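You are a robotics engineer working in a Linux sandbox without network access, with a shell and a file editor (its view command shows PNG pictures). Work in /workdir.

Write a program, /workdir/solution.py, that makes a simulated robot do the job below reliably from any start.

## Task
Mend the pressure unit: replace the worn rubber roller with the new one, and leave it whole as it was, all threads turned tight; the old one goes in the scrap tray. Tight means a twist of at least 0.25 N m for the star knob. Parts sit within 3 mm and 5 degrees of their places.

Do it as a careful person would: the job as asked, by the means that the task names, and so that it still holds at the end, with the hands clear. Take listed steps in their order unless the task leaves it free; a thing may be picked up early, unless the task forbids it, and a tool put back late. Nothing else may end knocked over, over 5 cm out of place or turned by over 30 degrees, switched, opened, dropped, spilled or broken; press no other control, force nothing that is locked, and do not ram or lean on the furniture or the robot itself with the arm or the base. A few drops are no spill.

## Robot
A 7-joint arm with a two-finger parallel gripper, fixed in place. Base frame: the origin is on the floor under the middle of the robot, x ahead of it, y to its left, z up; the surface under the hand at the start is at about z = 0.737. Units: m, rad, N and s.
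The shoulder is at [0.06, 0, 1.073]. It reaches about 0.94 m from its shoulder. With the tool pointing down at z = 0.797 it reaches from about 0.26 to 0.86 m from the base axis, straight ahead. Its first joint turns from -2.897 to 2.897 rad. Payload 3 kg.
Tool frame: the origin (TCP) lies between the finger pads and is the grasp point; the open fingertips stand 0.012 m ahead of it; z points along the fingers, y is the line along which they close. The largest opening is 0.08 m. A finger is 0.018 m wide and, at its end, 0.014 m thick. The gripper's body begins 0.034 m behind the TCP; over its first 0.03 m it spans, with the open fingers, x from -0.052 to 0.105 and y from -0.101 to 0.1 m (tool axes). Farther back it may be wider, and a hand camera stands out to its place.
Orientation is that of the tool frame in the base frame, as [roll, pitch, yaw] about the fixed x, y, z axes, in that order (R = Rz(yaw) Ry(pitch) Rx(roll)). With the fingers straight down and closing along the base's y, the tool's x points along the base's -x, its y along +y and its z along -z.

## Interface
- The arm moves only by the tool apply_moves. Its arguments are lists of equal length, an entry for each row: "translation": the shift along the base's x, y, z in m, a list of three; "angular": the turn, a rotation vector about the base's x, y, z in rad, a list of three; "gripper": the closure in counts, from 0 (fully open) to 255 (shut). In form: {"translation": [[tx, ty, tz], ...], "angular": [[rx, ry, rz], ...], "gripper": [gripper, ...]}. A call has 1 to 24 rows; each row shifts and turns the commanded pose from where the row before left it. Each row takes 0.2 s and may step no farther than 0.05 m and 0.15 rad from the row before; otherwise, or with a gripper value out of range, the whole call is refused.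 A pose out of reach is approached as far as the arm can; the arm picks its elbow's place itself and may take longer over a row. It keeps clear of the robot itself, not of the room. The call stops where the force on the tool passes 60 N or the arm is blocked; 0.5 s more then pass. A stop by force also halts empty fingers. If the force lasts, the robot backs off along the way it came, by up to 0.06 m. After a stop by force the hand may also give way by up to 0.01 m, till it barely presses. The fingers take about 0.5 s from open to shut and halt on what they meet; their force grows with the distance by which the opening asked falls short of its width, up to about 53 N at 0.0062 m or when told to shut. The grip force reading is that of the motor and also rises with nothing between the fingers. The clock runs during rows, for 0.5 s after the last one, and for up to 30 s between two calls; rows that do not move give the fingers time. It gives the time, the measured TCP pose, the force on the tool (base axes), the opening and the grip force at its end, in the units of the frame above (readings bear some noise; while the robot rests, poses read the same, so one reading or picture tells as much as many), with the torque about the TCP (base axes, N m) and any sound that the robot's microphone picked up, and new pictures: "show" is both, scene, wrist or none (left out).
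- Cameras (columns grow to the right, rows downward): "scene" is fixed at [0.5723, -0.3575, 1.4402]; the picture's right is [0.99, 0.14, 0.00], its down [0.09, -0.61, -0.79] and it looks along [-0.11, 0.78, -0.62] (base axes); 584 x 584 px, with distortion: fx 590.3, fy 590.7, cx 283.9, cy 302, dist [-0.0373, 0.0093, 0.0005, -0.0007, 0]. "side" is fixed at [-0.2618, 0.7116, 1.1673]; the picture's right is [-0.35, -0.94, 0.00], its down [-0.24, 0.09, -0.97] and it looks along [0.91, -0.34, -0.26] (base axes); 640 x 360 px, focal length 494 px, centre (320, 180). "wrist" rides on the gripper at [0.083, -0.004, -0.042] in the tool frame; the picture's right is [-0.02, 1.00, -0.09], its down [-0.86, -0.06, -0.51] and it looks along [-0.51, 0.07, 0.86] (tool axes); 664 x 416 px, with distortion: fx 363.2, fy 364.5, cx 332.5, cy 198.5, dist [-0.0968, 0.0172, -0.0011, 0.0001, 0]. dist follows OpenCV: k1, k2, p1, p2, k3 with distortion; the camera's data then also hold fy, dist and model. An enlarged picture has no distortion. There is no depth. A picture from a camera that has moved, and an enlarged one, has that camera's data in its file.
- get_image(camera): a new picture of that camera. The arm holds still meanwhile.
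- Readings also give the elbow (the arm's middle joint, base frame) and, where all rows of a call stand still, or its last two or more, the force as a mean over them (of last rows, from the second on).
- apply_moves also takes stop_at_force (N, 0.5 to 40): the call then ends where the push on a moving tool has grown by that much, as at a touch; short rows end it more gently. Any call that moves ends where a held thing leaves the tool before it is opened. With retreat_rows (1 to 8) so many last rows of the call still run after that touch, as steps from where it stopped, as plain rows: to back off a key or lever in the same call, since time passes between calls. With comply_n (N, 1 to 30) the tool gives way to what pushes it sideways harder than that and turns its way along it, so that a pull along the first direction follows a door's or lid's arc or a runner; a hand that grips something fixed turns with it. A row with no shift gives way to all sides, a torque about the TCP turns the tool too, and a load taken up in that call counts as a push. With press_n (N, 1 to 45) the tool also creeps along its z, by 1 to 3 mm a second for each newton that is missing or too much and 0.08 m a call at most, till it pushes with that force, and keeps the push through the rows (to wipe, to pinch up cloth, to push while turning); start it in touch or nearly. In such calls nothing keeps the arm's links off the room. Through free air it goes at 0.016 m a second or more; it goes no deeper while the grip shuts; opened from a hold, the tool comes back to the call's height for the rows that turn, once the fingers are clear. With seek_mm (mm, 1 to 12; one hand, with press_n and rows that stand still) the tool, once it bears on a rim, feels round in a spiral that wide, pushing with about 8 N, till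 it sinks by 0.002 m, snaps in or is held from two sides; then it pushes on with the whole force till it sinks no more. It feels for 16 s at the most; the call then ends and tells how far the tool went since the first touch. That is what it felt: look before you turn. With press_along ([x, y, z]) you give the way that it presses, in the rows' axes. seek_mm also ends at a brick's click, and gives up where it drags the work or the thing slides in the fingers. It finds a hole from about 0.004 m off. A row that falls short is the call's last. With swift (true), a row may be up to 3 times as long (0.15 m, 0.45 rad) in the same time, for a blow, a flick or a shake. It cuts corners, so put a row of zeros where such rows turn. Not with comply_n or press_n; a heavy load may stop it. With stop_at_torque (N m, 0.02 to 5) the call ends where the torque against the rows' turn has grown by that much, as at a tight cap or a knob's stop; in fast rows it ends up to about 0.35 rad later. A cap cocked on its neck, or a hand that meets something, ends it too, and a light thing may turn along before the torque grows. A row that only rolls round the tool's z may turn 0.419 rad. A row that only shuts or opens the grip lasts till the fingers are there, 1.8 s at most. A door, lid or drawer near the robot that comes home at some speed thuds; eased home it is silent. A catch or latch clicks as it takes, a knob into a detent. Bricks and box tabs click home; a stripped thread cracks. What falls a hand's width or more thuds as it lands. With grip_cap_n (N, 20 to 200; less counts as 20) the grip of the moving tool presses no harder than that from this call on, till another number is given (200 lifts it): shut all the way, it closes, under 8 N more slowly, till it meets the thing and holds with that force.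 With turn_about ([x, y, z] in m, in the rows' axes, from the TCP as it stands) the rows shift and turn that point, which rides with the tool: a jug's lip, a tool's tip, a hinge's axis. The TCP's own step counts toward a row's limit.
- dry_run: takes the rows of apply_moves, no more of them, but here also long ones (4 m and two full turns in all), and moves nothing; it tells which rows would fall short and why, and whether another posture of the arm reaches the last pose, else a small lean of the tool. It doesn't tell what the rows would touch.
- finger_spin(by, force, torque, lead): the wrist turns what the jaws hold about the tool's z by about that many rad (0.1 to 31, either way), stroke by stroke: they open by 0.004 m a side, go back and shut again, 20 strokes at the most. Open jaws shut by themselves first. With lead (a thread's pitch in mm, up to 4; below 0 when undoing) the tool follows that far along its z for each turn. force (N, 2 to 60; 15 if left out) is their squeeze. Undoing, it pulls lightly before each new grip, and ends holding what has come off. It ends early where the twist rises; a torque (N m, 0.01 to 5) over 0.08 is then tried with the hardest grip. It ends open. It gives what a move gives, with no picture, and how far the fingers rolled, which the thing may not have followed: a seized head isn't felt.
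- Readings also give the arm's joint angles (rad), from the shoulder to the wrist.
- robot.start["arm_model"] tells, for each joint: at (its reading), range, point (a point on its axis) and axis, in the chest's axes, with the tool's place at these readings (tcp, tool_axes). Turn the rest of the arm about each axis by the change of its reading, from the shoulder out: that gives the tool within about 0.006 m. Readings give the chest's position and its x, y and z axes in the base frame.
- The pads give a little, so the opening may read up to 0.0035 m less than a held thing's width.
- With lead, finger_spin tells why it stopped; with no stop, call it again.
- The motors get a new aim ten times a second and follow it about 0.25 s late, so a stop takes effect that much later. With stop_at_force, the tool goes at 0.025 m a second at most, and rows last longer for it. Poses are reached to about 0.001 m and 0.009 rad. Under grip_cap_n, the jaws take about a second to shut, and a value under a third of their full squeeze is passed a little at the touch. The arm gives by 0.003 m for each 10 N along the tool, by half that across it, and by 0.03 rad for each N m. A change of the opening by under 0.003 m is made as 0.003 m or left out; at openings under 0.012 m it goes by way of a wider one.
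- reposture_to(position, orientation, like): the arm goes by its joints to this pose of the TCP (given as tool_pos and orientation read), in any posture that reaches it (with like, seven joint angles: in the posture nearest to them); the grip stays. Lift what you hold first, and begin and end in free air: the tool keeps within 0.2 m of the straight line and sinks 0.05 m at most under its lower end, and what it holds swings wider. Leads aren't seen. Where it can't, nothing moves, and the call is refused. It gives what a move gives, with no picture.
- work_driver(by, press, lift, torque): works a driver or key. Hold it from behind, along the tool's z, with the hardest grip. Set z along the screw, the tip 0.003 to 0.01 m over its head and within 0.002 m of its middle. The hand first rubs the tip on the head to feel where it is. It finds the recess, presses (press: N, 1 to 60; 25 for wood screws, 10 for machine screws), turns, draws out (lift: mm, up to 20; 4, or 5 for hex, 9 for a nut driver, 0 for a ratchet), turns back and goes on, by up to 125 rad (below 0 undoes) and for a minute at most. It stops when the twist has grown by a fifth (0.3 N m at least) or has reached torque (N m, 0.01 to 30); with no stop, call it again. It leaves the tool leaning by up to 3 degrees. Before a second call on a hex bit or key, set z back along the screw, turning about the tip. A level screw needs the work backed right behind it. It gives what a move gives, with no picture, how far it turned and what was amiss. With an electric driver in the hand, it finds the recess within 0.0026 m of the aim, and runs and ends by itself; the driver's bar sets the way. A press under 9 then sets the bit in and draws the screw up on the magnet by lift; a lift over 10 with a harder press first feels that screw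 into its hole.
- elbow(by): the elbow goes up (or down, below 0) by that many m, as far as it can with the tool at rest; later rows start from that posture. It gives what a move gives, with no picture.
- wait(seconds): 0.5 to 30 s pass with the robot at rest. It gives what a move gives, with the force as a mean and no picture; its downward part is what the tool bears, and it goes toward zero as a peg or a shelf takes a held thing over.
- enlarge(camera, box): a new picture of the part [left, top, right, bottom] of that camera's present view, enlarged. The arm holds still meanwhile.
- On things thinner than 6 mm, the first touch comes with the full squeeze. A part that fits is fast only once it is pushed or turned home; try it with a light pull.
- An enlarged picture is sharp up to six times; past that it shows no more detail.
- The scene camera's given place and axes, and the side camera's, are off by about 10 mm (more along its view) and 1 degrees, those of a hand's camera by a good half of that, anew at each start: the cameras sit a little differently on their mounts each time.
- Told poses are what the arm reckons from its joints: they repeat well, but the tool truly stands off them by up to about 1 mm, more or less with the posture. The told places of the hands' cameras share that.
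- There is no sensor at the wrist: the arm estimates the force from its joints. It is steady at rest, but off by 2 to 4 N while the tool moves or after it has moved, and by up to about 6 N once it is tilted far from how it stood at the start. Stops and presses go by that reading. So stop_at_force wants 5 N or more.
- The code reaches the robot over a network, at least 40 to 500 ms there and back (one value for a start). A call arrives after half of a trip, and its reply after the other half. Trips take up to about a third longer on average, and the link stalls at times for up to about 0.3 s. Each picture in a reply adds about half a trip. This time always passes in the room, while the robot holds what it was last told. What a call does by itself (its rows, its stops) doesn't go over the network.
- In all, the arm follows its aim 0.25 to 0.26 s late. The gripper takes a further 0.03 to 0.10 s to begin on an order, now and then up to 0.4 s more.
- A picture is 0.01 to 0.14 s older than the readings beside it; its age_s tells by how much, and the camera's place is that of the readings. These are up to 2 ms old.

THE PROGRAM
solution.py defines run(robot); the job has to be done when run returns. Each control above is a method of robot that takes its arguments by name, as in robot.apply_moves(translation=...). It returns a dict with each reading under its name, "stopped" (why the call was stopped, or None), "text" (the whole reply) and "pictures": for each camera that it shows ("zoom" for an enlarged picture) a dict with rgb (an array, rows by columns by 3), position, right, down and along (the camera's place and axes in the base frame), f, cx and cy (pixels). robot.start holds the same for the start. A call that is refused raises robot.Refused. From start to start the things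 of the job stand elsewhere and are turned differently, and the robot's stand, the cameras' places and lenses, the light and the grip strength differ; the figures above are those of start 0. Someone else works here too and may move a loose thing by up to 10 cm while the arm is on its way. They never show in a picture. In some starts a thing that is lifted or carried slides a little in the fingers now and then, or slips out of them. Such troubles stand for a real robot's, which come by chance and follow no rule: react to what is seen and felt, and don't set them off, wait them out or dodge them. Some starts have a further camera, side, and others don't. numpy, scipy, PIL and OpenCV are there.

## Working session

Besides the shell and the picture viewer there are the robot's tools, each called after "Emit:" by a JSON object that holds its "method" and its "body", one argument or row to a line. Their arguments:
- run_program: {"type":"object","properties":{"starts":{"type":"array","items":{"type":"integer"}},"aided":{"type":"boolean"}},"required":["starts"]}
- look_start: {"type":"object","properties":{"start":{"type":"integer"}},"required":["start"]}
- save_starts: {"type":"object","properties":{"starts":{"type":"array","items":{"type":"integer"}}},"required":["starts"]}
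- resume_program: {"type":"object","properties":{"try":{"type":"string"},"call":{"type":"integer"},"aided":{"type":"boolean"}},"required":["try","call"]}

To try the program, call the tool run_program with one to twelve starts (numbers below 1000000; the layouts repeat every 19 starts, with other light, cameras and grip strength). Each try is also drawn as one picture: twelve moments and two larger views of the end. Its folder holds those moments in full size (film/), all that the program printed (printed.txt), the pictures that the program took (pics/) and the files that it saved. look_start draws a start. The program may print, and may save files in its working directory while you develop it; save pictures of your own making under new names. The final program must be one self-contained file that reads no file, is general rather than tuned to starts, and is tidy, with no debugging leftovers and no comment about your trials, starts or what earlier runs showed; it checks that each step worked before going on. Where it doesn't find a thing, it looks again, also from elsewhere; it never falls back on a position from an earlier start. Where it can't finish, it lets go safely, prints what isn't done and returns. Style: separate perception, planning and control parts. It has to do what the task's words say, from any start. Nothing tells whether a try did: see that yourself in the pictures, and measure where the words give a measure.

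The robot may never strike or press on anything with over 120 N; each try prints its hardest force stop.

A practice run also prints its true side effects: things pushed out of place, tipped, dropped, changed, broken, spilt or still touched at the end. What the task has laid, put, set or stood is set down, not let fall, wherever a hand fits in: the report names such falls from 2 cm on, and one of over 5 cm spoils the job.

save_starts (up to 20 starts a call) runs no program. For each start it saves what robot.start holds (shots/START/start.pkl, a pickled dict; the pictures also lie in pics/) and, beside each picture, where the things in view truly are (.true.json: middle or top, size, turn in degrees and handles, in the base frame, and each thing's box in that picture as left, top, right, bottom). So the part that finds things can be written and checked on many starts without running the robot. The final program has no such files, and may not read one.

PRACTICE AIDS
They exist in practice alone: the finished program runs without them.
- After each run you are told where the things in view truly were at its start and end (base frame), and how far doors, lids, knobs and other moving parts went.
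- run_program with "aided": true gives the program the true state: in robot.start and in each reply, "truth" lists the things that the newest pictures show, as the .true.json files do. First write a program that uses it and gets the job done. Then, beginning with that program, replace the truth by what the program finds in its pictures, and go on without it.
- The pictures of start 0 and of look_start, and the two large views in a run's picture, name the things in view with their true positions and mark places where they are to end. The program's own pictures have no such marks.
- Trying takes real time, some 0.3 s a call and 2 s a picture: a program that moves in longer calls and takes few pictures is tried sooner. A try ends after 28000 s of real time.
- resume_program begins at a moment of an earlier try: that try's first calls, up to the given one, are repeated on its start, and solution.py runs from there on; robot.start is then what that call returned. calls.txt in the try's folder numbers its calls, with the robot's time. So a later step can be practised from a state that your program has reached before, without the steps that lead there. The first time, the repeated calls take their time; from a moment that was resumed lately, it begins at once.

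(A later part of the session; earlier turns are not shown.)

```bash
cd /workdir; cat src/f_plan.py; cat dev/tap.py dev/mk.sh dev/lg.sh dev/ed.py
```

```text
# ====================================================================== planning

FINGERTIP = 0.012       # how far the fingers reach beyond the TCP
PLAY = 0.012            # how much wider than a part the fingers open
WIDE_OPEN = 0.08
ALL_ROUND = np.arange(24) * np.pi / 12


def tool_pose(point, yaw, pitch=0.0):
    """The tool pointing down with its x along `yaw`, then leaned about the line of its fingers."""
    return Pose(np.array(point, float), np.c_[level(yaw), level(yaw - np.pi / 2), -Z] @ spin(pitch * Y))


@lru_cache(maxsize=None)
def finger_shape(opening_mm):
    inner = opening_mm / 2
    finger = block((-10, 10), (inner, inner + 15), (-10, 12)) + block((-11, 11), (inner, inner + 27), (-34, -8))
    return finger + finger.placed(R=spin(np.pi * Z))


class Hand:
    """The hand's shape and what it holds: `load` is the held part as a body in the tool frame."""

    def __init__(self, camera):
        self.camera = camera
        x, y, _ = camera.p / MM
        self.palm = (block((-24, 24), (-102, 102), (-65, -34)) + block((-33, 33), (-106, 106), (-110, -65))
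                     + block((-53, -20), (-22, 22), (-92, -46)) + block((-60, 60), (-90, 90), (-220, -110))
                     + block((x - 20, x + 25), (y - 21, y + 21), (-80, -32)) + block((30, x), (-12, 12), (-110, -62)))
        self.holds = self.load = None

    def take(self, name, body, tool):
        """Note a part as held. Closing, the fingers centre it and square it up between them."""
        pose = tool.inverse() @ body.pose
        axis = normalised(pose.R[:, 2] * [1, 0, 1])
        side = Y * np.sign(pose.R[1, 1]) if PARTS[name].long else normalised(np.cross(axis, pose.R[:, 0]))
        self.holds, self.load = name, body.at(Pose(pose.p * [1, 0, 1], np.c_[np.cross(side, axis), side, axis]))

    def bodies(self, pose, opening):
        bodies = [Body(self.palm, pose), Body(finger_shape(round(opening / MM)), pose)]
        return bodies + [self.load.at(pose @ self.load.pose)] if self.load else bodies


class Reach:
    """Which tool poses the arm can take."""

    def __init__(self, start):
        model = start["arm_model"]
        joints = np.array(model["point"])
        self.shoulder = np.array(start["chest position"]) + joints[1]
        self.span = norm(joints[3] - joints[1]) + norm(joints[5] - joints[3]) - 0.012
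        to_tool, axis = np.array(model["tcp"]) - joints[5], np.array(model["axis"][6])
        self.hand_length, self.hand_offset = to_tool @ axis, norm(np.cross(to_tool, axis))
        self.least_twist, self.most_twist = model["range"][6] + np.array([0.5, -0.5])
        self.middle_twist = (self.least_twist + self.most_twist) / 2

    def bearing(self, point):
        return heading(point - self.shoulder)

    def twist(self, pose):
        """About the angle of the last joint; it is zero with the tool's x toward the shoulder."""
        return self.middle_twist + wrap(self.bearing(pose.p) + np.pi - pose.yaw - self.middle_twist)

    def yaw_for(self, point, twist):
        return self.bearing(point) + np.pi - twist

    def sideways(self, elbow, pose):
        """How far the elbow has swung out of the upright plane through shoulder and tool."""
        return abs((elbow - self.shoulder) @ level(self.bearing(pose.p) + np.pi / 2))

    def spare(self, pose):
        """How much farther the arm could stretch."""
        x, y, z = pose.inward(self.shoulder)
        return self.span - np.hypot(np.hypot(x, y) - self.hand_offset, z + self.hand_length)

    def allows(self, pose):
        return (self.spare(pose) >= 0 and norm((pose.p - self.shoulder)[:2]) > 0.28
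                and self.least_twist <= self.twist(pose) <= self.most_twist)

    def leaned(self, pose):
        """The pose, leaned outward just enough to come within reach."""
        axis = level(self.bearing(pose.p) - np.pi / 2)
        leans = (pose.turned(angle * axis) for angle in np.arange(0, 0.7, 0.02))
        return next((lean for lean in leans if self.spare(lean) >= 0), pose)


class Planner:
    """Chooses grasps, places, viewpoints and routes."""

    def __init__(self, world, hand, reach):
        self.world, self.hand, self.reach = world, hand, reach

    def room(self, body, obstacles, enough):
        return min([enough] + [body.gap(obstacle, enough) for obstacle in obstacles])

    def opening(self, name):
        return PARTS[name].width * self.world.mm + PLAY

    def grip_height(self, name):
        """How high over a part's foot it is gripped; the fingertips stay off whatever it rests on."""
        return max(PARTS[name].grip * self.world.mm, FINGERTIP + 2.5 * MM)

    def strain(self, pose, name, shut=False):
        """How awkward this pose is for working on a part; infinite where the hand doesn't fit."""
        lean = np.arccos(np.clip(-pose.R[2, 2], -1, 1))
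        if lean > 0.8 or not self.reach.allows(pose):
            return np.inf
        palm, fingers = self.hand.bodies(pose, 0 if shut else self.opening(name))[:2]
        rooms = np.array([self.room(body, self.world.besides(name), 0.012) for body in (palm, fingers)])
        if rooms.min() < 1.5 * MM or palm.foot < self.world.table + 4 * MM:
            return np.inf
        return np.sum(1 - rooms / 0.012) + 0.03 * (1 + 10 * lean) * abs(self.reach.twist(pose) + 0.4)

    def easiest(self, name, options, shut=False):
        """The pose with the least sum of penalty and strain, out of (penalty, pose) pairs."""
        least, best = np.inf, None
        for penalty, pose in sorted(options, key=lambda option: option[0]):
            cost = penalty + self.strain(pose, name, shut) if penalty < least else np.inf
            if cost < least:
                least, best = cost, pose
        if best is None:
            raise Blocked(f"the hand has no room at the {name}")
        return best

    def grasp(self, name, body):
        """The easiest grasp with which a part can be fitted: along its axis, or as near to that as the hand gets."""
        part, frame, yaws = PARTS[name], body.pose, (0, np.pi)
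        if not part.long:
            axis, lying = frame.R[:, 2], np.sin(body.tilt) > 0.5
            side = normalised(np.cross(axis, Z if lying else self.world.unit.pose.R[:, 0]))
            frame, yaws = Pose(frame.p, np.c_[np.cross(side, axis), side, axis]), ALL_ROUND
        options = []
        for yaw, pitch in product(yaws, np.arange(-20, 20) * np.pi / 20):
            pose = frame @ tool_pose(self.grip_height(name) * Z, yaw, pitch)
            fingers = Body(finger_shape(round(self.opening(name) / MM)), pose)
            unfit = part.long and not self.reach.allows(self.world.seated(name).pose @ tool_pose(ORIGIN.p, yaw))
            options.append((10 * abs(pitch) + 10 * abs(pose.R[2, 1]) + 3 * unfit,
                            pose.shifted(max(0.0, self.world.table + 2.5 * MM - fingers.foot) * Z)))
        return self.easiest(name, options)

    def can_grasp(self, name, body):
        with suppress(Blocked):
            return bool(self.grasp(name, body))
        return False

    def drag(self, name):
        """Where to set the shut fingers on a hemmed-in part, and a free slide after which it can be grasped."""
        body, others = self.world.things[name], self.world.besides(name)
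        press = self.easiest(name, [(10 * abs(pitch), tool_pose(body.middle + (FINGERTIP + 5 * MM) * Z, yaw, pitch))
                                    for yaw, pitch in product(ALL_ROUND, (0, -0.3, 0.3, -0.6, 0.6))], shut=True)
        least = self.room(body, others, 5 * MM) - MM
        for length in (0.06, 0.1, 0.14):
            slides = [length * level(way) for way in ALL_ROUND]
            rooms = np.array([[self.room(body.at(body.pose.shifted(share * slide)), others, 0.15)
                               for share in np.linspace(0.2, 1, 5)] for slide in slides])
            for k in np.argsort(-rooms[:, -1])[:8]:
                midway, end = (body.at(body.pose.shifted(share * slides[k])) for share in (0.8, 1))
                if (rooms[k].min() > least and self.world.is_table(end.resting_on(self.world.table).corners).all()
                        and self.strain(press.shifted(slides[k]), name, shut=True) < np.inf and self.can_grasp(name, midway)):
                    return press, slides[k]
        raise Trouble(f"the {name} is hemmed in")

    def holding(self, *places):
        """The easiest tool pose that stands the held part at one of these places, as upright as may be."""
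        name, load = self.hand.holds, self.hand.load
        askew = np.arctan2(load.pose.R[0, 2], -load.pose.R[2, 2])
        slacks = np.linspace(0, askew, 1 + int(abs(askew) / 0.1))
        options = []
        for place, turn, slack in product(places, [0] if PARTS[name].long else ALL_ROUND, slacks):
            tool = place.turned(turn * Z) @ load.pose.inverse()
            tool = self.reach.leaned(tool.turned(-slack * tool.R[:, 1]))
            part = load.at(tool @ load.pose)
            options.append((10 * part.tilt, tool.shifted((place.p[2] - part.foot) * Z)))
        return self.easiest(name, options)

    def parking(self, held):
        """The nearest free place on the table where the held part can be left and taken up again."""
        unit, name = self.world.unit, self.hand.holds
        spots = unit.pose.outward([(x, y, 0) for x in np.arange(-0.5, 0.5, 0.02) for y in np.arange(-0.3, 0.3, 0.02)])
        spots = spots[self.world.is_table(spots)]
        yaw = unit.pose.yaw + np.pi * round(wrap(held.pose.yaw - unit.pose.yaw) / np.pi)
        for margin in (0.08, 0.05, 0.03):
            half = np.ptp(held.shape.corners, axis=0) / 2 + margin
            patch = [(x, y, 0) for x in np.linspace(-half[0], half[0], 25) for y in np.linspace(-half[1], half[1], 15)]
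            for spot in sorted(spots, key=lambda spot: norm(spot - held.pose.p)):
                parked = held.at(Pose(spot, spin(yaw * Z)))
                tools = [parked.pose.turned(turn * Z) @ self.hand.load.pose.inverse()
                         for turn in ([0] if PARTS[name].long else np.arange(8) * np.pi / 4)]
                if (self.reach.spare(tool_pose(spot, 0)) > 0.02
                        and self.room(parked, self.world.besides(), 0.045) >= 0.045
                        and self.world.is_table(parked.pose.outward(patch)).all()
                        and min(self.strain(tool_pose(tool.p, tool.yaw), name) for tool in tools) < 0.07):
                    return parked.pose
        raise Trouble(f"there is no free place for the {name}")

    def scrap_places(self):
        """Places on the tray's floor, from its middle outward."""
        tray = self.world.things[TRAY]
        leeway = (tray.shape.corners.max(0)[:2] - 0.042).clip(0)
        return [tray.pose @ Pose(at_height(leeway * spot, TRAY_WALL * MM), np.eye(3)) for spot in product((0, -1, 1), repeat=2)]

    def raised_clear(self, pose, opening, margin=0.02):
        """The pose, lifted till hand and load are clear of all things."""
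        obstacles = self.world.besides()
        while any(body.foot < self.world.table + 0.045 or self.room(body, obstacles, margin) < margin
                  for body in self.hand.bodies(pose, opening)):
            pose = pose.shifted(5 * MM * Z)
        return pose

    def above(self, body):
        """The tool on top of a body, with the camera on the robot's side."""
        return tool_pose(at_height(body.middle, body.top), self.reach.yaw_for(body.middle, 0))

    def viewpoint(self, target, distance, twist=0.0, pitch=0.0):
        """A tool pose from which the wrist camera looks at the target."""
        tool = tool_pose(target, self.reach.yaw_for(target, twist), pitch)
        tool = tool.shifted(-tool.R @ self.hand.camera.outward(distance * (Z - 0.1 * Y)))
        return self.within_reach(self.raised_clear(tool, WIDE_OPEN, 0.04))

    def within_reach(self, tool):
        outward = level(self.reach.bearing(tool.p))
        while norm((tool.p - self.reach.shoulder)[:2]) < 0.3:
            tool = tool.shifted(0.01 * outward)
        while self.reach.spare(tool) < 0.01:
            tool = tool.shifted(0.01 * normalised(self.reach.shoulder - tool.p))
        return tool

    def close_viewpoint(self, tool, opening, target, obstacles, lens):
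        """A pose near the tool's from which the camera (as in the view `lens`) sees most of the target."""
        points = target.skin[::len(target.skin) // 150 + 1]

        def merit(pose):
            camera = pose @ self.hand.camera
            seen = lens.frames(lens.project(points, camera), margin=15)
            for body in self.hand.bodies(pose, opening)[1:] + obstacles:
                seen &= ~body.hides(points, camera.p)
            return seen.mean() - 2.5 * norm(pose.p - tool.p)

        shifts = product((0, -0.04, 0.04, 0.08), (0, -0.07, 0.07), (0.04, 0.08, 0.13))
        poses = [tool.shifted(spin(tool.yaw * Z) @ shift) for shift in shifts]
        return max((self.raised_clear(self.within_reach(pose), opening) for pose in poses), key=merit)

    def track(self, start, goal):
        """The corners of the way across the table. A load goes round the front of the unit rather than over it."""
        if not self.hand.load:
            return np.array([start.p, goal.p])
        unit = self.world.unit
        ends = unit.pose.inward([start.p, goal.p])
        overhang = np.abs(unit.pose.inward(start.outward(self.hand.load.corners)) - ends[0]).max(0)
        zone = (unit.shape.corners.max(0) * unit.scale + overhang + 0.03)[:2]
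        lane = ends * [1, 0, 1] + np.sign(unit.pose.inward(self.reach.shoulder)[1]) * (zone[1] + 0.01) * Y

        def exposure(corners):
            points, length = along_track(corners, np.linspace(0, 1, 100))
            return length * (1 + 3 * np.all(np.abs(points[:, :2]) < zone, axis=1).mean())

        tracks = [np.array([ends[0], *via, ends[1]]) for via in ([], lane[:1], lane[1:], lane)]
        return unit.pose.outward(min(tracks, key=exposure))

    def route(self, start, goal, opening):
        """Waypoints up, across and down to the goal. A load travels no higher than it has to."""
        turn = wrap(self.reach.bearing(goal.p) - self.reach.bearing(start.p)) + self.reach.twist(start) - self.reach.twist(goal)
        leans = [spin_of(tool_pose(pose.p, pose.yaw).R.T @ pose.R) for pose in (start, goal)]
        height = min(start.p[2], goal.p[2]) if self.hand.load else max(start.p[2], goal.p[2])
        track = self.track(start.lifted_to(height), goal.lifted_to(height))
        count = max(along_track(track, [0])[1] / 0.03, np.hypot(turn, norm(leans[1] - leans[0])) / 0.14)
        shares = np.linspace(0, 1, 2 + int(count))
        steps = [self.raised_clear(tool_pose(point, start.yaw + t * turn) @ ORIGIN.turned((1 - t) * leans[0] + t * leans[1]), opening)
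                 for t, point in zip(shares, along_track(track, shares)[0])]
        heights = [step.p[2] for step in steps]
        return [step.lifted_to(max(heights[max(k - 1, 0):k + 2])) for k, step in enumerate(steps)] + [goal]




# ---- development wrapper
import pickle as _pk, time as _tm, traceback as _tb
np.set_printoptions(precision=1,suppress=True,linewidth=200)
_LOG=[]; _S={'n':0,'pic':0,'truth':{}}
def dlog(*a): _LOG.append(' '.join(map(str,a)))
class Tap:
    def __init__(s,r): s.r=r; s.start=r.start; s.Refused=r.Refused
    def __getattr__(s,name):
        def call(**kw):
            r=getattr(s.r,name)(**kw); _S['n']+=1
            if 'tool_pos' in r:
                o={k:v for k,v in kw.items() if k not in('translation','angular','gripper')}
                snd=[x for x in r['text'].split('\n') if 'sound' in x or 'heard' in x]
                dlog(f"  #{_S['n']} t{r['clock']:.0f} n{len(kw.get('gripper',[]))} d{np.sum(kw.get('translation',[[0]]),0)*1000} a{np.degrees(np.sum(kw.get('angular',[[0]]),0))} g{kw.get('gripper',[0])[0]} {o or ''} -> p{np.array(r['tool_pos'])*1000} y{np.degrees(r['orientation'][2]):.1f} F{np.array(r['ft_force'])} T{r['wrist_torque'][2]} w{r['gripper_width']*1000:.1f} q{r['joint angles'][6]:.2f}",(r['stopped'] or '')[:90],snd or '',name if name!='apply_moves' else '',*[f'{k[:9]}={v}'[:110] for k,v in r.items() if k[:8] in('out of r','fingers ')],f"e{_S['job'].reach.sideways(np.array(r['elbow']),Pose(np.array(r['tool_pos']),None))*100:.0f}" if 'job' in _S else '')
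            if r.get('truth') is not None: _S['truth']=r['truth']
            return r
        return call
def _pack(b): return None if b is None else (b.pose.p,b.pose.R,b.scale,np.ptp(b.shape.corners,axis=0))
def _state(j):
    w=j.world
    return dict(table=w.table,axle=w.axle,fitted=w.fitted,things={k:_pack(b) for k,b in w.things.items()},holds=j.hand.holds,load=_pack(j.hand.load),
                mount=(j.mount.p,j.mount.R),tool=(j.arm.pose.p,j.arm.pose.R),width=j.arm.width,opening=j.arm.opening,truth=_S['truth'],n=_S['n'])
def _held_truth(j):
    T=_S['truth']; T=T.get('things',[]) if isinstance(T,dict) else T
    return [f"{t['name'][:10]} {j.arm.pose.inward(t['centre'])*1000} t{t.get('tilt')}" for t in T if j.hand.holds and 'centre' in t and norm(j.arm.pose.p-t['centre'])<0.04] or ''
_picture=Arm.picture
def _pic(arm):
    p=_picture(arm); st=_state(_S['job']); st['pic']={**p,'rgb':cv2.imencode('.png',p['rgb'])[1]}
    _pk.dump(st,open(f"v{_S['pic']:03d}.pkl",'wb')); dlog(f"  v{_S['pic']}",_held_truth(_S['job'])); _S['pic']+=1
    return p
Arm.picture=_pic
_init=Job.__init__
def _ini(j,r): _init(j,r); _S['job']=j
Job.__init__=_ini
def _spy(cls,name,show):
    f=getattr(cls,name) if cls else globals()[name]
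    def g(*a,**k):
        r=f(*a,**k); dlog('  *',name,show(r,*a)); return r
    if cls: setattr(cls,name,g)
    else: globals()[name]=g
def _b(b): return 'None' if b is None else f"{b.pose.p*1000} y{np.degrees(b.pose.yaw):.2f} t{np.degrees(b.tilt):.1f} s{b.scale:.3f}"
#_spy(None,'search',lambda r,*a:[(round(q,2),_b(b)) for q,b in r[:1]]+[round(q,2) for q,b in r[1:]])
_spy(None,'calibrate',lambda r,*a:f"{r[0].p*1000} {spin_of(r[0].R)*1000} {_b(r[1])} {[round(support(v,r[1]),2) for v in a[0]]}")
_spy(None,'see_load',lambda r,v,n,b,t:r and f"{support(v,r):.2f} {(r.pose.p-b.pose.p)@t.R*1000} {np.degrees(spin_of(r.pose.R@b.pose.R.T)@t.R)}")
_spy(None,'find_tray',lambda r,*a:_b(r)+(str(np.ptp(r.shape.corners,axis=0)*1000) if r else ''))
_spy(World,'read_build',lambda r,w,v:f"{w.axle} {_b(w.unit)} {r and [round(x,2) for x in r.values()]}")
_spy(World,'convincing',lambda r,w,n,v,q,b,*e:f"{n} {r} q{q:.2f} c{colour_share(v,b,PARTS[n].colour if n in PARTS else 'any',w.besides(n)):.2f} {_b(b)}")
_spy(World,'seek_leaflet',lambda r,w,*a:f"{_b(w.things.get(LEAFLET))}")
_spy(World,'height_on_pin',lambda r,w,n,v:f"{n} {r and round(r*1000,2)}")
_spy(Job,'height_over',lambda r,j,z:f"{r*1000:.1f}")
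_spy(World,'seek_fallen',lambda r,w,n,*a:f"{n} {r} {w.things[n].middle*1000} {_b(w.things[n])} TRUE {[(t['centre'],t['tilt']) for t in _S['truth'] if n.split()[-1] in t['name'] and 'steel' not in t['name'] and t['name'][:6]!='roller']}")
_persist=Job.persist
def _per(j,step,*a):
    dlog('==',step.__name__,*a,'call',_S['n'],'t',round(j.arm.reply['clock'])); _pk.dump(_state(j),open(f"state{_S['n']}.pkl",'wb')); return _persist(j,step,*a)
Job.persist=_per
_run=run
def run(robot):
    t=_tm.process_time()
    try: _run(Tap(robot))
    except Exception: print(_tb.format_exc()[-700:])
    finally:
        open('log.txt','w').write('\n'.join(_LOG)+'\n'); print('cpu',round(_tm.process_time()-t),'calls',_S['n'],'pics',_S['pic'])
_print=print
def print(*a): _print(*a); dlog(*a)
#!/bin/bash
cd /workdir; cat src/*.py > solution.py; for f in "$@"; do cat dev/$f.py >> solution.py; done; python -m py_compile solution.py
#!/bin/bash
# compact log printer
sed "s/  */ /g; s/\[ /[/g; s/ \]/]/g; s/-0\. /0 /g; s/-0\.\]/0]/g; s/\. / /g; s/\.\]/]/g; s/ d\[0 0 0\]//; s/ a\[0 0 0\]//; s/'stop_at_/s/; s/['{}:]//g; s/stopped in row/STOP/; s/show wrist//" | cut -c1-${1:-150}
def sub(f,a,b):
    f='/workdir/'+f; s=open(f).read(); assert s.count(a)==1,(f,s.count(a),a[:60]); open(f,'w').write(s.replace(a,b))
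def between(f,a,b,new):
    f='/workdir/'+f; s=open(f).read(); assert s.count(a)==1,(f,s.count(a),a); i=s.index(a); j=s.index(b,i+1) if b else len(s); open(f,'w').write(s[:i]+new+s[j:])
```

```bash
cd /workdir; for s in 107 112; do echo "=== $s"; cat runs/030_start$s/log.txt | dev/lg.sh 220 | head -30; done
```

```text
=== 107
== survey call 0 t 0
 #1 t19 n0 d[0] a[0] g0 by 0.3 -> p[-189.2 350.2 1047.6] y-180.0 F[0.3 0 0.5] T-0.22 w80.0 q1.85 elbow out of re=row 1 e12
 #2 t23 n17 d[356.8 222 74.7] a[0.1 -0.1 82.3] g0 -> p[-92.9 409.8 1122.7] y-158.0 F[-1.1 -1.1 0.4] T-0.23 w80.0 q0.69 out of re=row 7 (row 7 the arm would meet the robots body; short by 0.027 m and 0.087 rad) e29
 #3 t24 n0 d[0] a[0] g0 by 0.3 -> p[-93.1 409.7 1122.7] y-158.0 F[-1 -1.1 0.3] T-0.23 w80.0 q0.69 elbow out of re=row 1 e29
 #4 t26 n12 d[260.7 162.5 -0.4] a[0 -0.1 60.3] g0 -> p[-15.2 458.2 1122.2] y-140.0 F[-1.4 -1.7 0.5] T-0.17 w80.0 q0.11 out of re=row 4 (row 4 the arm would meet the robots body; short by 0.021 m and 0.07 rad) e28
 #5 t26 n0 d[0] a[0] g0 by 0.3 -> p[-15.6 458 1122.3] y-140.1 F[-1.3 -1.8 0.7] T-0.17 w80.0 q0.11 elbow out of re=row 1 e28
 #6 t27 n9 d[183.2 114.2 0] a[0 0 42.4] g0 -> p[-14.8 458.7 1122.3] y-140.1 F[-1.6 -2 0.6] T-0.28 w80.0 q0.11 out of re=row 2 (row 2 the arm would meet the robots body; short by 0.026 m and 0.087 rad) e28
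Trying again, as the arm was stopped on its way.
 #7 t28 n2 g0 -> p[-14.9 458.6 1122.3] y-140.1 F[-1.5 -1.9 0.6] T-0.28 w80.0 q0.11 e28
 #8 t29 n1 d[-0.1 -0.1 0] g0 sforce 20 -> p[-14.9 458.6 1122.3] y-140.1 F[-1.6 -1.9 0.6] T-0.28 w80.0 q0.11 e28
 #9 t30 n2 g0 -> p[-14.9 458.7 1122.3] y-140.1 F[-1.6 -2.1 0.6] T-0.29 w80.0 q0.11 e28
 #10 t47 n0 d[0] a[0] g0 by 0.3 -> p[-14.9 458.7 1122.3] y-140.1 F[-1.5 -1.8 0.6] T-0.29 w80.0 q0.11 elbow out of re=row 1 e28
 #11 t48 n9 d[182.5 113.5 0] a[0 0 42.4] g0 -> p[-14.9 458.6 1122.3] y-140.1 F[-1.6 -1.9 0.6] T-0.28 w80.0 q0.11 out of re=row 2 (row 2 the arm would meet the robots body; short by 0.027 m and 0.087 rad) e28
 #12 t49 n0 d[0] a[0] g0 by 0.3 -> p[-14.9 458.7 1122.3] y-140.1 F[-1.6 -1.9 0.6] T-0.29 w80.0 q0.11 elbow out of re=row 1 e28
 #13 t50 n9 d[182.5 113.5 0] a[0 0 42.4] g0 -> p[-14.9 458.7 1122.3] y-140.1 F[-1.6 -1.9 0.7] T-0.28 w80.0 q0.11 out of re=row 2 (row 2 the arm would meet the robots body; short by 0.027 m and 0.087 rad) e28
 #14 t51 n0 d[0] a[0] g0 by 0.3 -> p[-14.9 458.6 1122.3] y-140.1 F[-1.6 -2 0.6] T-0.28 w80.0 q0.11 elbow out of re=row 1 e28
 #15 t52 n9 d[182.5 113.6 0] a[0 0 42.4] g0 -> p[-14.9 458.6 1122.3] y-140.1 F[-1.7 -1.9 0.6] T-0.28 w80.0 q0.11 out of re=row 2 (row 2 the arm would meet the robots body; short by 0.027 m and 0.087 rad) e28
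Trying again, as the arm was stopped on its way.
 #16 t53 n2 g0 -> p[-14.9 458.7 1122.3] y-140.1 F[-1.7 -1.9 0.6] T-0.29 w80.0 q0.11 e28
 #17 t54 n1 d[0 0.1 0] g0 sforce 20 -> p[-14.9 458.6 1122.3] y-140.1 F[-1.6 -1.9 0.6] T-0.29 w80.0 q0.11 e28
 #18 t55 n2 g0 -> p[-14.9 458.7 1122.3] y-140.1 F[-1.6 -1.9 0.6] T-0.28 w80.0 q0.11 e28
 #19 t70 n0 d[0] a[0] g0 by 0.3 -> p[-14.9 458.7 1122.3] y-140.1 F[-1.6 -1.9 0.6] T-0.29 w80.0 q0.11 elbow out of re=row 1 e28
 #20 t72 n9 d[182.5 113.5 0] a[0 0 42.4] g0 -> p[-14.9 458.7 1122.3] y-140.1 F[-1.7 -1.9 0.6] T-0.29 w80.0 q0.11 out of re=row 2 (row 2 the arm would meet the robots body; short by 0.027 m and 0.087 rad) e28
 #21 t72 n0 d[0] a[0] g0 by 0.3 -> p[-14.9 458.6 1122.3] y-140.1 F[-1.6 -1.9 0.6] T-0.28 w80.0 q0.11 elbow out of re=row 1 e28
 #22 t73 n9 d[182.5 113.6 0] a[0 0 42.4] g0 -> p[-14.9 458.7 1122.3] y-140.1 F[-1.6 -1.9 0.5] T-0.3 w80.0 q0.11 out of re=row 2 (row 2 the arm would meet the robots body; short by 0.027 m and 0.087 rad) e28
 #23 t74 n0 d[0] a[0] g0 by 0.3 -> p[-14.9 458.6 1122.3] y-140.1 F[-1.6 -1.9 0.7] T-0.29 w80.0 q0.11 elbow out of re=row 1 e28
 #24 t75 n9 d[182.5 113.6 0] a[0 0 42.4] g0 -> p[-14.9 458.7 1122.3] y-140.1 F[-1.6 -1.8 0.7] T-0.29 w80.0 q0.11 out of re=row 2 (row 2 the arm would meet the robots body; short by 0.027 m and 0.087 rad) e28
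Trying again, as the arm was stopped on its way.
 #25 t76 n2 g0 -> p[-14.9 458.7 1122.3] y-140.1 F[-1.6 -1.9 0.6] T-0.29 w80.0 q0.11 e28
 #26 t77 n1 g0 sforce 20 -> p[-14.9 458.6 1122.3] y-140.1 F[-1.6 -1.7 0.6] T-0.29 w80.0 q0.11 e28
=== 112
== survey call 0 t 0
 #1 t20 n13 d[-17.7 100.7 15.2] a[0.1 -0.1 89.6] g0 -> p[93.6 581.3 1123.1] y-90.5 F[1.5 0.5 -0.6] T-0.2 w79.9 q-0.04 e0
 #2 t20 n1 g0  -> p[93.6 581.2 1123] y-90.7 F[1.5 0.3 -0.5] T-0.16 w79.9 q-0.03 e0
 v0 
 #3 t38 n11 d[-52.4 44.2 -153.3] a[9.9 -5 -52.7] g0 -> p[41.6 625.4 970.6] y-143.0 F[1.9 1.1 0.6] T-0.17 w79.9 q1.19 e1
 #4 t39 n1 g0  -> p[41.5 625.6 970.1] y-143.0 F[1.6 0.9 0] T-0.16 w79.9 q1.19 e1
 v1 
 #5 t42 n8 d[55.5 52.4 10.2] a[-17.2 8.9 51.6] g0 -> p[96.6 677.1 979.6] y-91.3 F[-0.8 -0.1 -1.4] T-0.2 w79.9 q0.07 e3
 #6 t43 n1 g0  -> p[96.8 677.1 979.8] y-91.5 F[-0.3 -0.3 -0.7] T-0.26 w79.9 q0.07 e3
 v2 
 #7 t46 n5 d[-2.8 -96.1 -25.6] a[31.5 -0.9 0] g0 -> p[93.2 582.1 955] y-91.6 F[1.9 0.9 1.2] T-0.07 w79.9 q0.06 e2
 #8 t46 n1 g0  -> p[93.8 581.8 954.1] y-91.7 F[2.3 0.3 1.1] T-0.02 w79.9 q0.06 e2
 v3 
 #9 t50 n9 d[61.4 72.5 8.6] a[-4.7 -2.7 63] g0 -> p[155.1 654.7 963] y-28.4 F[0.3 1.8 -0.1] T-0.1 w79.9 q-1.30 e8
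 #10 t50 n1 g0  -> p[155.2 654.4 962.7] y-28.7 F[0.3 1.2 -0.3] T-0.14 w79.9 q-1.30 e7
 v4 
 #11 t54 n9 d[-47.3 57.6 12.1] a[0 -11 57.3] g0 -> p[108.6 712.3 975.5] y28.8 F[0.6 -0.1 0.3] T-0.08 w79.9 q-1.97 e7
 #12 t54 n1 g0  -> p[108.4 712.1 974.8] y28.6 F[0.8 0.3 0] T-0.08 w79.9 q-1.97 e7
 v5 
 #13 t57 n7 d[-30.2 16.9 -3.8] a[-4.4 3.5 45.8] g0 -> p[78.6 728.9 971.2] y74.6 F[0 1.1 0.7] T-0.08 w79.9 q-2.71 e6
 #14 t58 n1 g0  -> p[78.3 728.8 971.4] y74.5 F[-0.1 1 1.6] T-0.07 w79.9 q-2.71 e6
 v6 
 * calibrate [-0.8 3.8 4] [-0.1 1 13.7] [79.2 677.2 746.2] y5.62 t0.0 s0.958 [0.74, 0.77, 0.72, 0.78, 0.62, 0.58, 0.75]
 * read_build -52 [79.2 677.2 746.2] y5.62 t0.0 s0.958 None
 #15 t62 n22 d[-143.8 -254.2 126.9] a[0.2 -8.6 -146.1] g0 -> p[77.8 728.5 1080.5] y74.6 F[0.1 1.9 0.4] T0.05 w79.9 q-2.79 out of re=row 3 (row 3 the arm is stretched; short by 0.017 m and 0.0 rad) e1
 #16 t63 n0 d[0] a[0] g0 by 0.3 -> p[78.2 728.3 1080.4] y74.6 F[0.5 1.6 0.2] T0.02 w79.9 q-2.79 elbow out of re=row 1 e1
 #17 t64 n20 d[-143.6 -254.2 17.6] a[0.2 -8.6 -146.2] g0 -> p[78.7 726.8 1083.9] y74.6 F[0.5 0.4 -0.9] T0.0 w79.9 q-2.79 out of re=row 1 (row 1 the arm is stretched; short by 0.015 m and 0.0 rad) e1
 #18 t65 n0 d[0] a[0] g0 by 0.3 -> p[78.6 726.8 1083.7] y74.6 F[0.4 0.4 -0.9] T0.02 w79.9 q-2.79 elbow out of re=row 1 e1
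 #19 t66 n20 d[-144 -252.7 14.3] a[0.2 -8.6 -146.2] g0 -> p[78.5 725.4 1090.1] y74.5 F[1.3 -0.3 -0.4] T-0.03 w79.9 q-2.80 out of re=row 1 (row 1 the arm is stretched; short by 0.008 m and 0.0 rad) e1
Trying again, as the arm was stopped on its way.
```

```bash
cd /workdir; for s in 103 110 113; do echo "=== $s"; n=$(grep -n "stopped on its way" runs/030_start$s/log.txt | head -1 | cut -d: -f1); sed -n "$((n-14)),$((n+6))p" runs/030_start$s/log.txt | dev/lg.sh 220; done
```

```text
=== 103
 #450 t884 n5 d[0 0 -22.9] g103 sforce 10 -> p[254.6 536.1 840.5] y-65.2 F[-0.1 0.4 0.4] T-0.12 w47.5 q-0.48 e8
 #451 t885 n1 d[1.3 0 1.7] a[0.1 -0.1 0] g103 -> p[256.1 535.9 842.8] y-65.3 F[1 -1 -0.8] T-0.03 w47.5 q-0.49 e8
 #452 t886 n1 d[0.4 0.1 0.4] a[0.1 -0.1 0.1] g103 -> p[257.5 535.9 842.5] y-65.3 F[0.3 -0.7 -0.2] T-0.07 w47.5 q-0.49 e8
 #453 t886 n1 d[-0.4 0.1 0.5] a[0.1 -0.2 0.1] g103 -> p[256.7 536.6 843.6] y-65.2 F[-0.7 -0.1 1.9] T-0.05 w47.5 q-0.48 e8
 #454 t887 n1 d[0 -0.3 -0.1] a[-0.2 0.1 0] g103 -> p[256.7 535.9 843.6] y-65.3 F[-0.7 -1.3 1.1] T-0.02 w47.5 q-0.48 e8
 #455 t888 n2 g255 -> p[256.8 535.7 843.5] y-64.9 F[0.8 0.6 0.6] T-0.06 w34.8 q-0.49 e8
 #456 t932 n0 d[0] a[0] g0 by 12.566370614359172, lead 1.1821487784797102, torque 0.18 -> p[257.2 533.6 842.4] y114.5 F[1.8 -1.3 0.4] T-0.14 w54.0 q2.07 finger_spin fingers r=12.566 e7
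 #457 t933 n2 g103 -> p[257.2 533.7 842.4] y114.5 F[1.8 -1.3 0.3] T-0.16 w48.1 q2.07 e7
 #458 t934 n2 d[0 0 40] g103 -> p[256.1 534.1 881.9] y114.5 F[-0.7 -0.2 0] T-0.06 w48.1 q2.07 e8
 #459 t936 n15 d[-0.2 1.2 0.8] a[-0.1 0.1 -108.5] g103 -> p[256.9 534 883] y94.4 F[1.6 -0.4 1.2] T-0.05 w48.1 q2.07 out of re=row 4 (row 4 the arm would meet the robots body; short by 0.0 m and 0.052 rad) e20
 #460 t937 n0 d[0] a[0] g0 by 0.3 -> p[257.3 533.8 883.1] y94.4 F[1.2 -0.6 1.3] T-0.03 w48.1 q2.07 elbow out of re=row 1 e20
 #461 t939 n14 d[-0.3 1.1 0.1] a[-0.1 0.1 -102.3] g103 -> p[256.7 534.5 883.1] y93.9 F[-0.3 -1.2 0.5] T-0.11 w48.1 q2.07 out of re=row 2 (row 2 the arm would meet the robots body; short by 0.0 m and 0.122 rad) e21
 #462 t940 n0 d[0] a[0] g0 by 0.3 -> p[256.6 534.4 883.1] y93.9 F[0 -1.4 0.5] T-0.07 w48.1 q2.07 elbow out of re=row 1 e21
 #463 t941 n14 d[0.1 0.8 0.1] a[-0.1 0.1 -102] g103 -> p[256.6 534.4 883.1] y93.9 F[0 -1.5 0.5] T-0.1 w48.1 q2.07 out of re=row 2 (row 2 the arm would meet the robots body; short by 0.0 m and 0.14 rad) e21
Trying again, as the arm was stopped on its way.
 #464 t942 n2 g103 -> p[256.6 534.4 883.1] y93.9 F[-0.1 -1.3 0.5] T-0.1 w48.1 q2.07 e21
 #465 t943 n1 g103 sforce 20 -> p[256.6 534.4 883.1] y93.9 F[-0.1 -1.5 0.5] T-0.09 w48.1 q2.07 e21
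 #466 t944 n2 g0 -> p[256.6 534.4 883.1] y93.9 F[-0.2 -1.3 0.5] T-0.1 w79.9 q2.07 e21
 #467 t945 n0 d[0] a[0] g0 by 0.3 -> p[256.6 534.4 883.1] y93.9 F[-0.2 -1.4 0.6] T-0.1 w79.9 q2.07 elbow out of re=row 1 e21
 #468 t946 n14 d[0.1 0.8 0.1] a[-0.1 0.1 -102] g0 -> p[256.6 534.4 883.1] y93.9 F[0 -1.4 0.4] T-0.1 w79.9 q2.07 out of re=row 2 (row 2 the arm would meet the robots body; short by 0.0 m and 0.14 rad) e21
 #469 t947 n0 d[0] a[0] g0 by 0.3 -> p[256.6 534.4 883.1] y93.9 F[0 -1.5 0.6] T-0.08 w79.9 q2.07 elbow out of re=row 1 e21
=== 110
 #311 t615 n1 d[0.5 -0.2 0.6] a[-0.1 0 -0.1] g98 -> p[474.5 424.8 854.3] y-89.1 F[-0.1 1.4 -1.1] T-0.16 w49.6 q-0.62 e5
 #312 t616 n1 d[-0.4 0.2 0.6] a[-0.1 0 -0.1] g98 -> p[473.8 426.1 855.2] y-89.6 F[-1.1 2.7 0] T-0.21 w49.6 q-0.60 e4
 #313 t616 n1 d[0 -0.5 0] a[0.2 0.1 0.2] g98 -> p[473.4 424.3 855] y-89.2 F[-1.7 3.2 -0.1] T-0.19 w49.6 q-0.62 e5
 #314 t617 n1 d[0.3 0.5 0.2] a[0 -0.3 0] g98 -> p[474.2 424.8 855.3] y-89.1 F[-2.3 2.4 -0.8] T-0.22 w49.6 q-0.62 e5
 #315 t618 n1 d[-0.2 0.2 0] a[-0.1 0 -0.1] g98 -> p[474 425.9 855.3] y-89.1 F[-1.1 2 -2.7] T-0.24 w49.6 q-0.62 e5
 #316 t620 n2 g255 -> p[473.8 426.1 855.4] y-89.5 F[-0.4 2.9 -1.1] T-0.12 w36.5 q-0.60 e4
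 #317 t662 n0 d[0] a[0] g0 by 12.566370614359172, lead 1.2411298623506195, torque 0.18 -> p[473.5 424.2 853] y90.2 F[-0.4 1 -0.4] T-0.13 w56.0 q2.07 finger_spin fingers r=12.566 e8
 #318 t663 n2 g98 -> p[473.5 424.1 852.9] y90.2 F[-0.4 1 -0.5] T-0.13 w49.0 q2.07 e8
 #319 t664 n2 d[0 0 40] g98 -> p[473.4 423.8 893.2] y90.2 F[-1.6 0.4 -2.1] T-0.15 w49.0 q2.07 e8
 #320 t667 n15 d[0.2 0.5 0.2] a[-0.2 -0.1 -112.2] g98 -> p[473.8 423.6 893.2] y63.9 F[-2.2 2.1 -1] T-0.09 w49.0 q2.07 out of re=row 5 (row 5 joint 7 at its end (1 is at the shoulder); short by 0.0 m and 0.105 rad) e26
 #321 t668 n0 d[0] a[0] g0 by 0.3 -> p[473.7 423.6 893.2] y63.9 F[-1.4 1.2 -0.9] T-0.12 w49.0 q2.07 elbow out of re=row 1 e26
 #322 t670 n13 d[0.1 0.8 0] a[-0.1 -0.1 -103] g98 -> p[473 424.1 893] y63.4 F[-1.5 1.3 -2] T-0.11 w49.0 q2.07 out of re=row 1 (row 1 joint 7 at its end (1 is at the shoulder); short by 0.0 m and 0.122 rad) e26
 #323 t671 n0 d[0] a[0] g0 by 0.3 -> p[473.1 424.1 893] y63.5 F[-1.5 1.2 -1.9] T-0.13 w49.0 q2.07 elbow out of re=row 1 e26
 #324 t672 n13 d[0.4 0.5 0.2] a[-0.2 -0.1 -94.9] g98 -> p[473 423.9 893.7] y63.5 F[-2.2 0.9 -1.2] T-0.04 w49.0 q2.07 out of re=row 2 (row 2 joint 7 at its end (1 is at the shoulder); short by 0.0 m and 0.14 rad) e26
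Trying again, as the arm was stopped on its way.
 #325 t673 n2 g98 -> p[473.1 423.9 893.7] y63.5 F[-2.1 1.2 -1.4] T-0.04 w49.0 q2.07 e26
 #326 t674 n1 d[0.1 0 0] a[-0.1 -0.1 0] g98 sforce 20 -> p[472.9 423.9 894] y63.5 F[-2.1 1.2 -1.5] T-0.04 w49.0 q2.07 e26
 #327 t675 n2 g0 -> p[472.9 423.9 894] y63.5 F[-2.2 1.1 -1.6] T-0.04 w80.0 q2.07 e26
 #328 t676 n0 d[0] a[0] g0 by 0.3 -> p[472.9 423.9 894] y63.5 F[-2.2 1.2 -1.6] T-0.04 w80.0 q2.07 elbow out of re=row 1 e26
 #329 t677 n13 d[0.5 0.7 0] a[-0.2 0 -102.8] g0 -> p[472.9 423.9 894] y63.5 F[-2.2 1 -1.5] T-0.04 w80.0 q2.07 out of re=row 1 (row 1 joint 7 at its end (1 is at the shoulder); short by 0.0 m and 0.14 rad) e26
 #330 t678 n0 d[0] a[0] g0 by 0.3 -> p[472.8 423.8 894] y63.4 F[-1.5 1.9 -2.2] T-0.07 w80.0 q2.07 elbow out of re=row 1 e26
=== 113
 * height_on_pin second star knob 6.56
 #384 t842 n7 d[0.2 1.4 -15.4] a[0 0 45] g105 -> p[252.2 537.6 867.8] y-64.7 F[2.5 -3.8 -0.7] T0.18 w46.9 q-0.53 e7
 #385 t843 n5 d[0 0 -22.8] g105 sforce 10 -> p[252.3 536.8 843.5] y-64.8 F[0.6 -0.3 -1.1] T0.17 w46.9 q-0.50 e8
 #386 t844 n1 d[0 0.6 2.4] a[0.3 -0.2 0.1] g105 -> p[252.2 537 846.6] y-64.8 F[0.1 -1 -4] T0.19 w46.9 q-0.49 e7
 #387 t845 n1 d[0.1 0.5 0.6] a[0 0 0.1] g105 -> p[252.1 537.6 847.3] y-64.7 F[-0.6 -1.5 -3.2] T0.21 w46.9 q-0.50 e7
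 #388 t846 n2 g255 -> p[252.4 537.6 847.5] y-64.4 F[-0.8 -1.4 -2.9] T0.17 w34.2 q-0.50 e7
 #389 t890 n0 d[0] a[0] g0 by 12.566370614359172, lead 1.1647659297921795, torque 0.18 -> p[252.7 536.5 845.1] y115.0 F[-1 -1.7 -2.9] T0.08 w52.4 q2.08 finger_spin fingers r=12.566 e7
 #390 t891 n2 g105 -> p[252.7 536.6 845.1] y115.0 F[-1.1 -1.8 -3] T0.08 w46.5 q2.08 e7
 #391 t892 n2 d[0 0 40] g105 -> p[253.2 535.8 885.8] y115.0 F[-0.9 -2.5 -3.2] T0.2 w46.5 q2.08 e8
 #392 t894 n15 d[-0.2 0.7 0.8] a[-0.1 0.2 -108.5] g105 -> p[253.2 536.5 886.7] y96.3 F[-1 -2.6 -2.4] T0.11 w46.5 q2.07 out of re=row 4 (row 4 the arm would meet the robots body; short by 0.0 m and 0.07 rad) e19
 #393 t894 n0 d[0] a[0] g0 by 0.3 -> p[253.1 536.5 886.2] y96.3 F[0.4 -3.1 -3.8] T0.08 w46.5 q2.07 elbow out of re=row 1 e19
 #394 t895 n14 d[-0.4 0.7 0] a[-0.1 0.1 -110.9] g105 -> p[253.1 536.6 886.3] y96.3 F[0.5 -3.1 -3.8] T0.08 w46.5 q2.07 out of re=row 1 (row 1 the arm would meet the robots body; short by 0.0 m and 0.14 rad) e19
 #395 t896 n0 d[0] a[0] g0 by 0.3 -> p[253.1 536.5 886.3] y96.3 F[0.5 -3.1 -3.8] T0.09 w46.5 q2.07 elbow out of re=row 1 e19
 #396 t897 n14 d[-0.4 0.7 0] a[-0.1 0.1 -110.9] g105 -> p[253.1 536.5 886.3] y96.3 F[0.4 -3.1 -3.8] T0.09 w46.5 q2.07 out of re=row 1 (row 1 the arm would meet the robots body; short by 0.0 m and 0.14 rad) e19
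Trying again, as the arm was stopped on its way.
 #397 t898 n2 g105 -> p[253.1 536.5 886.3] y96.3 F[0.4 -3.1 -3.8] T0.09 w46.5 q2.07 e19
 #398 t899 n1 g105 sforce 20 -> p[253.1 536.5 886.3] y96.3 F[0.4 -3.1 -3.8] T0.08 w46.5 q2.07 e19
 #399 t900 n2 g0 -> p[253.1 536.5 886.2] y96.3 F[0.3 -3.1 -3.8] T0.08 w79.4 q2.07 e19
 #400 t901 n0 d[0] a[0] g0 by 0.3 -> p[253.1 536.5 886.3] y96.3 F[0.4 -3 -3.8] T0.08 w79.4 q2.07 elbow out of re=row 1 e19
 #401 t902 n14 d[-0.4 0.7 0] a[-0.1 0.1 -110.9] g0 -> p[253.1 536.5 886.3] y96.3 F[0.3 -3 -3.9] T0.09 w79.4 q2.07 out of re=row 1 (row 1 the arm would meet the robots body; short by 0.0 m and 0.14 rad) e19
 #402 t903 n0 d[0] a[0] g0 by 0.3 -> p[253.1 536.5 886.2] y96.3 F[0.4 -3.1 -3.8] T0.08 w79.4 q2.07 elbow out of re=row 1 e19
```

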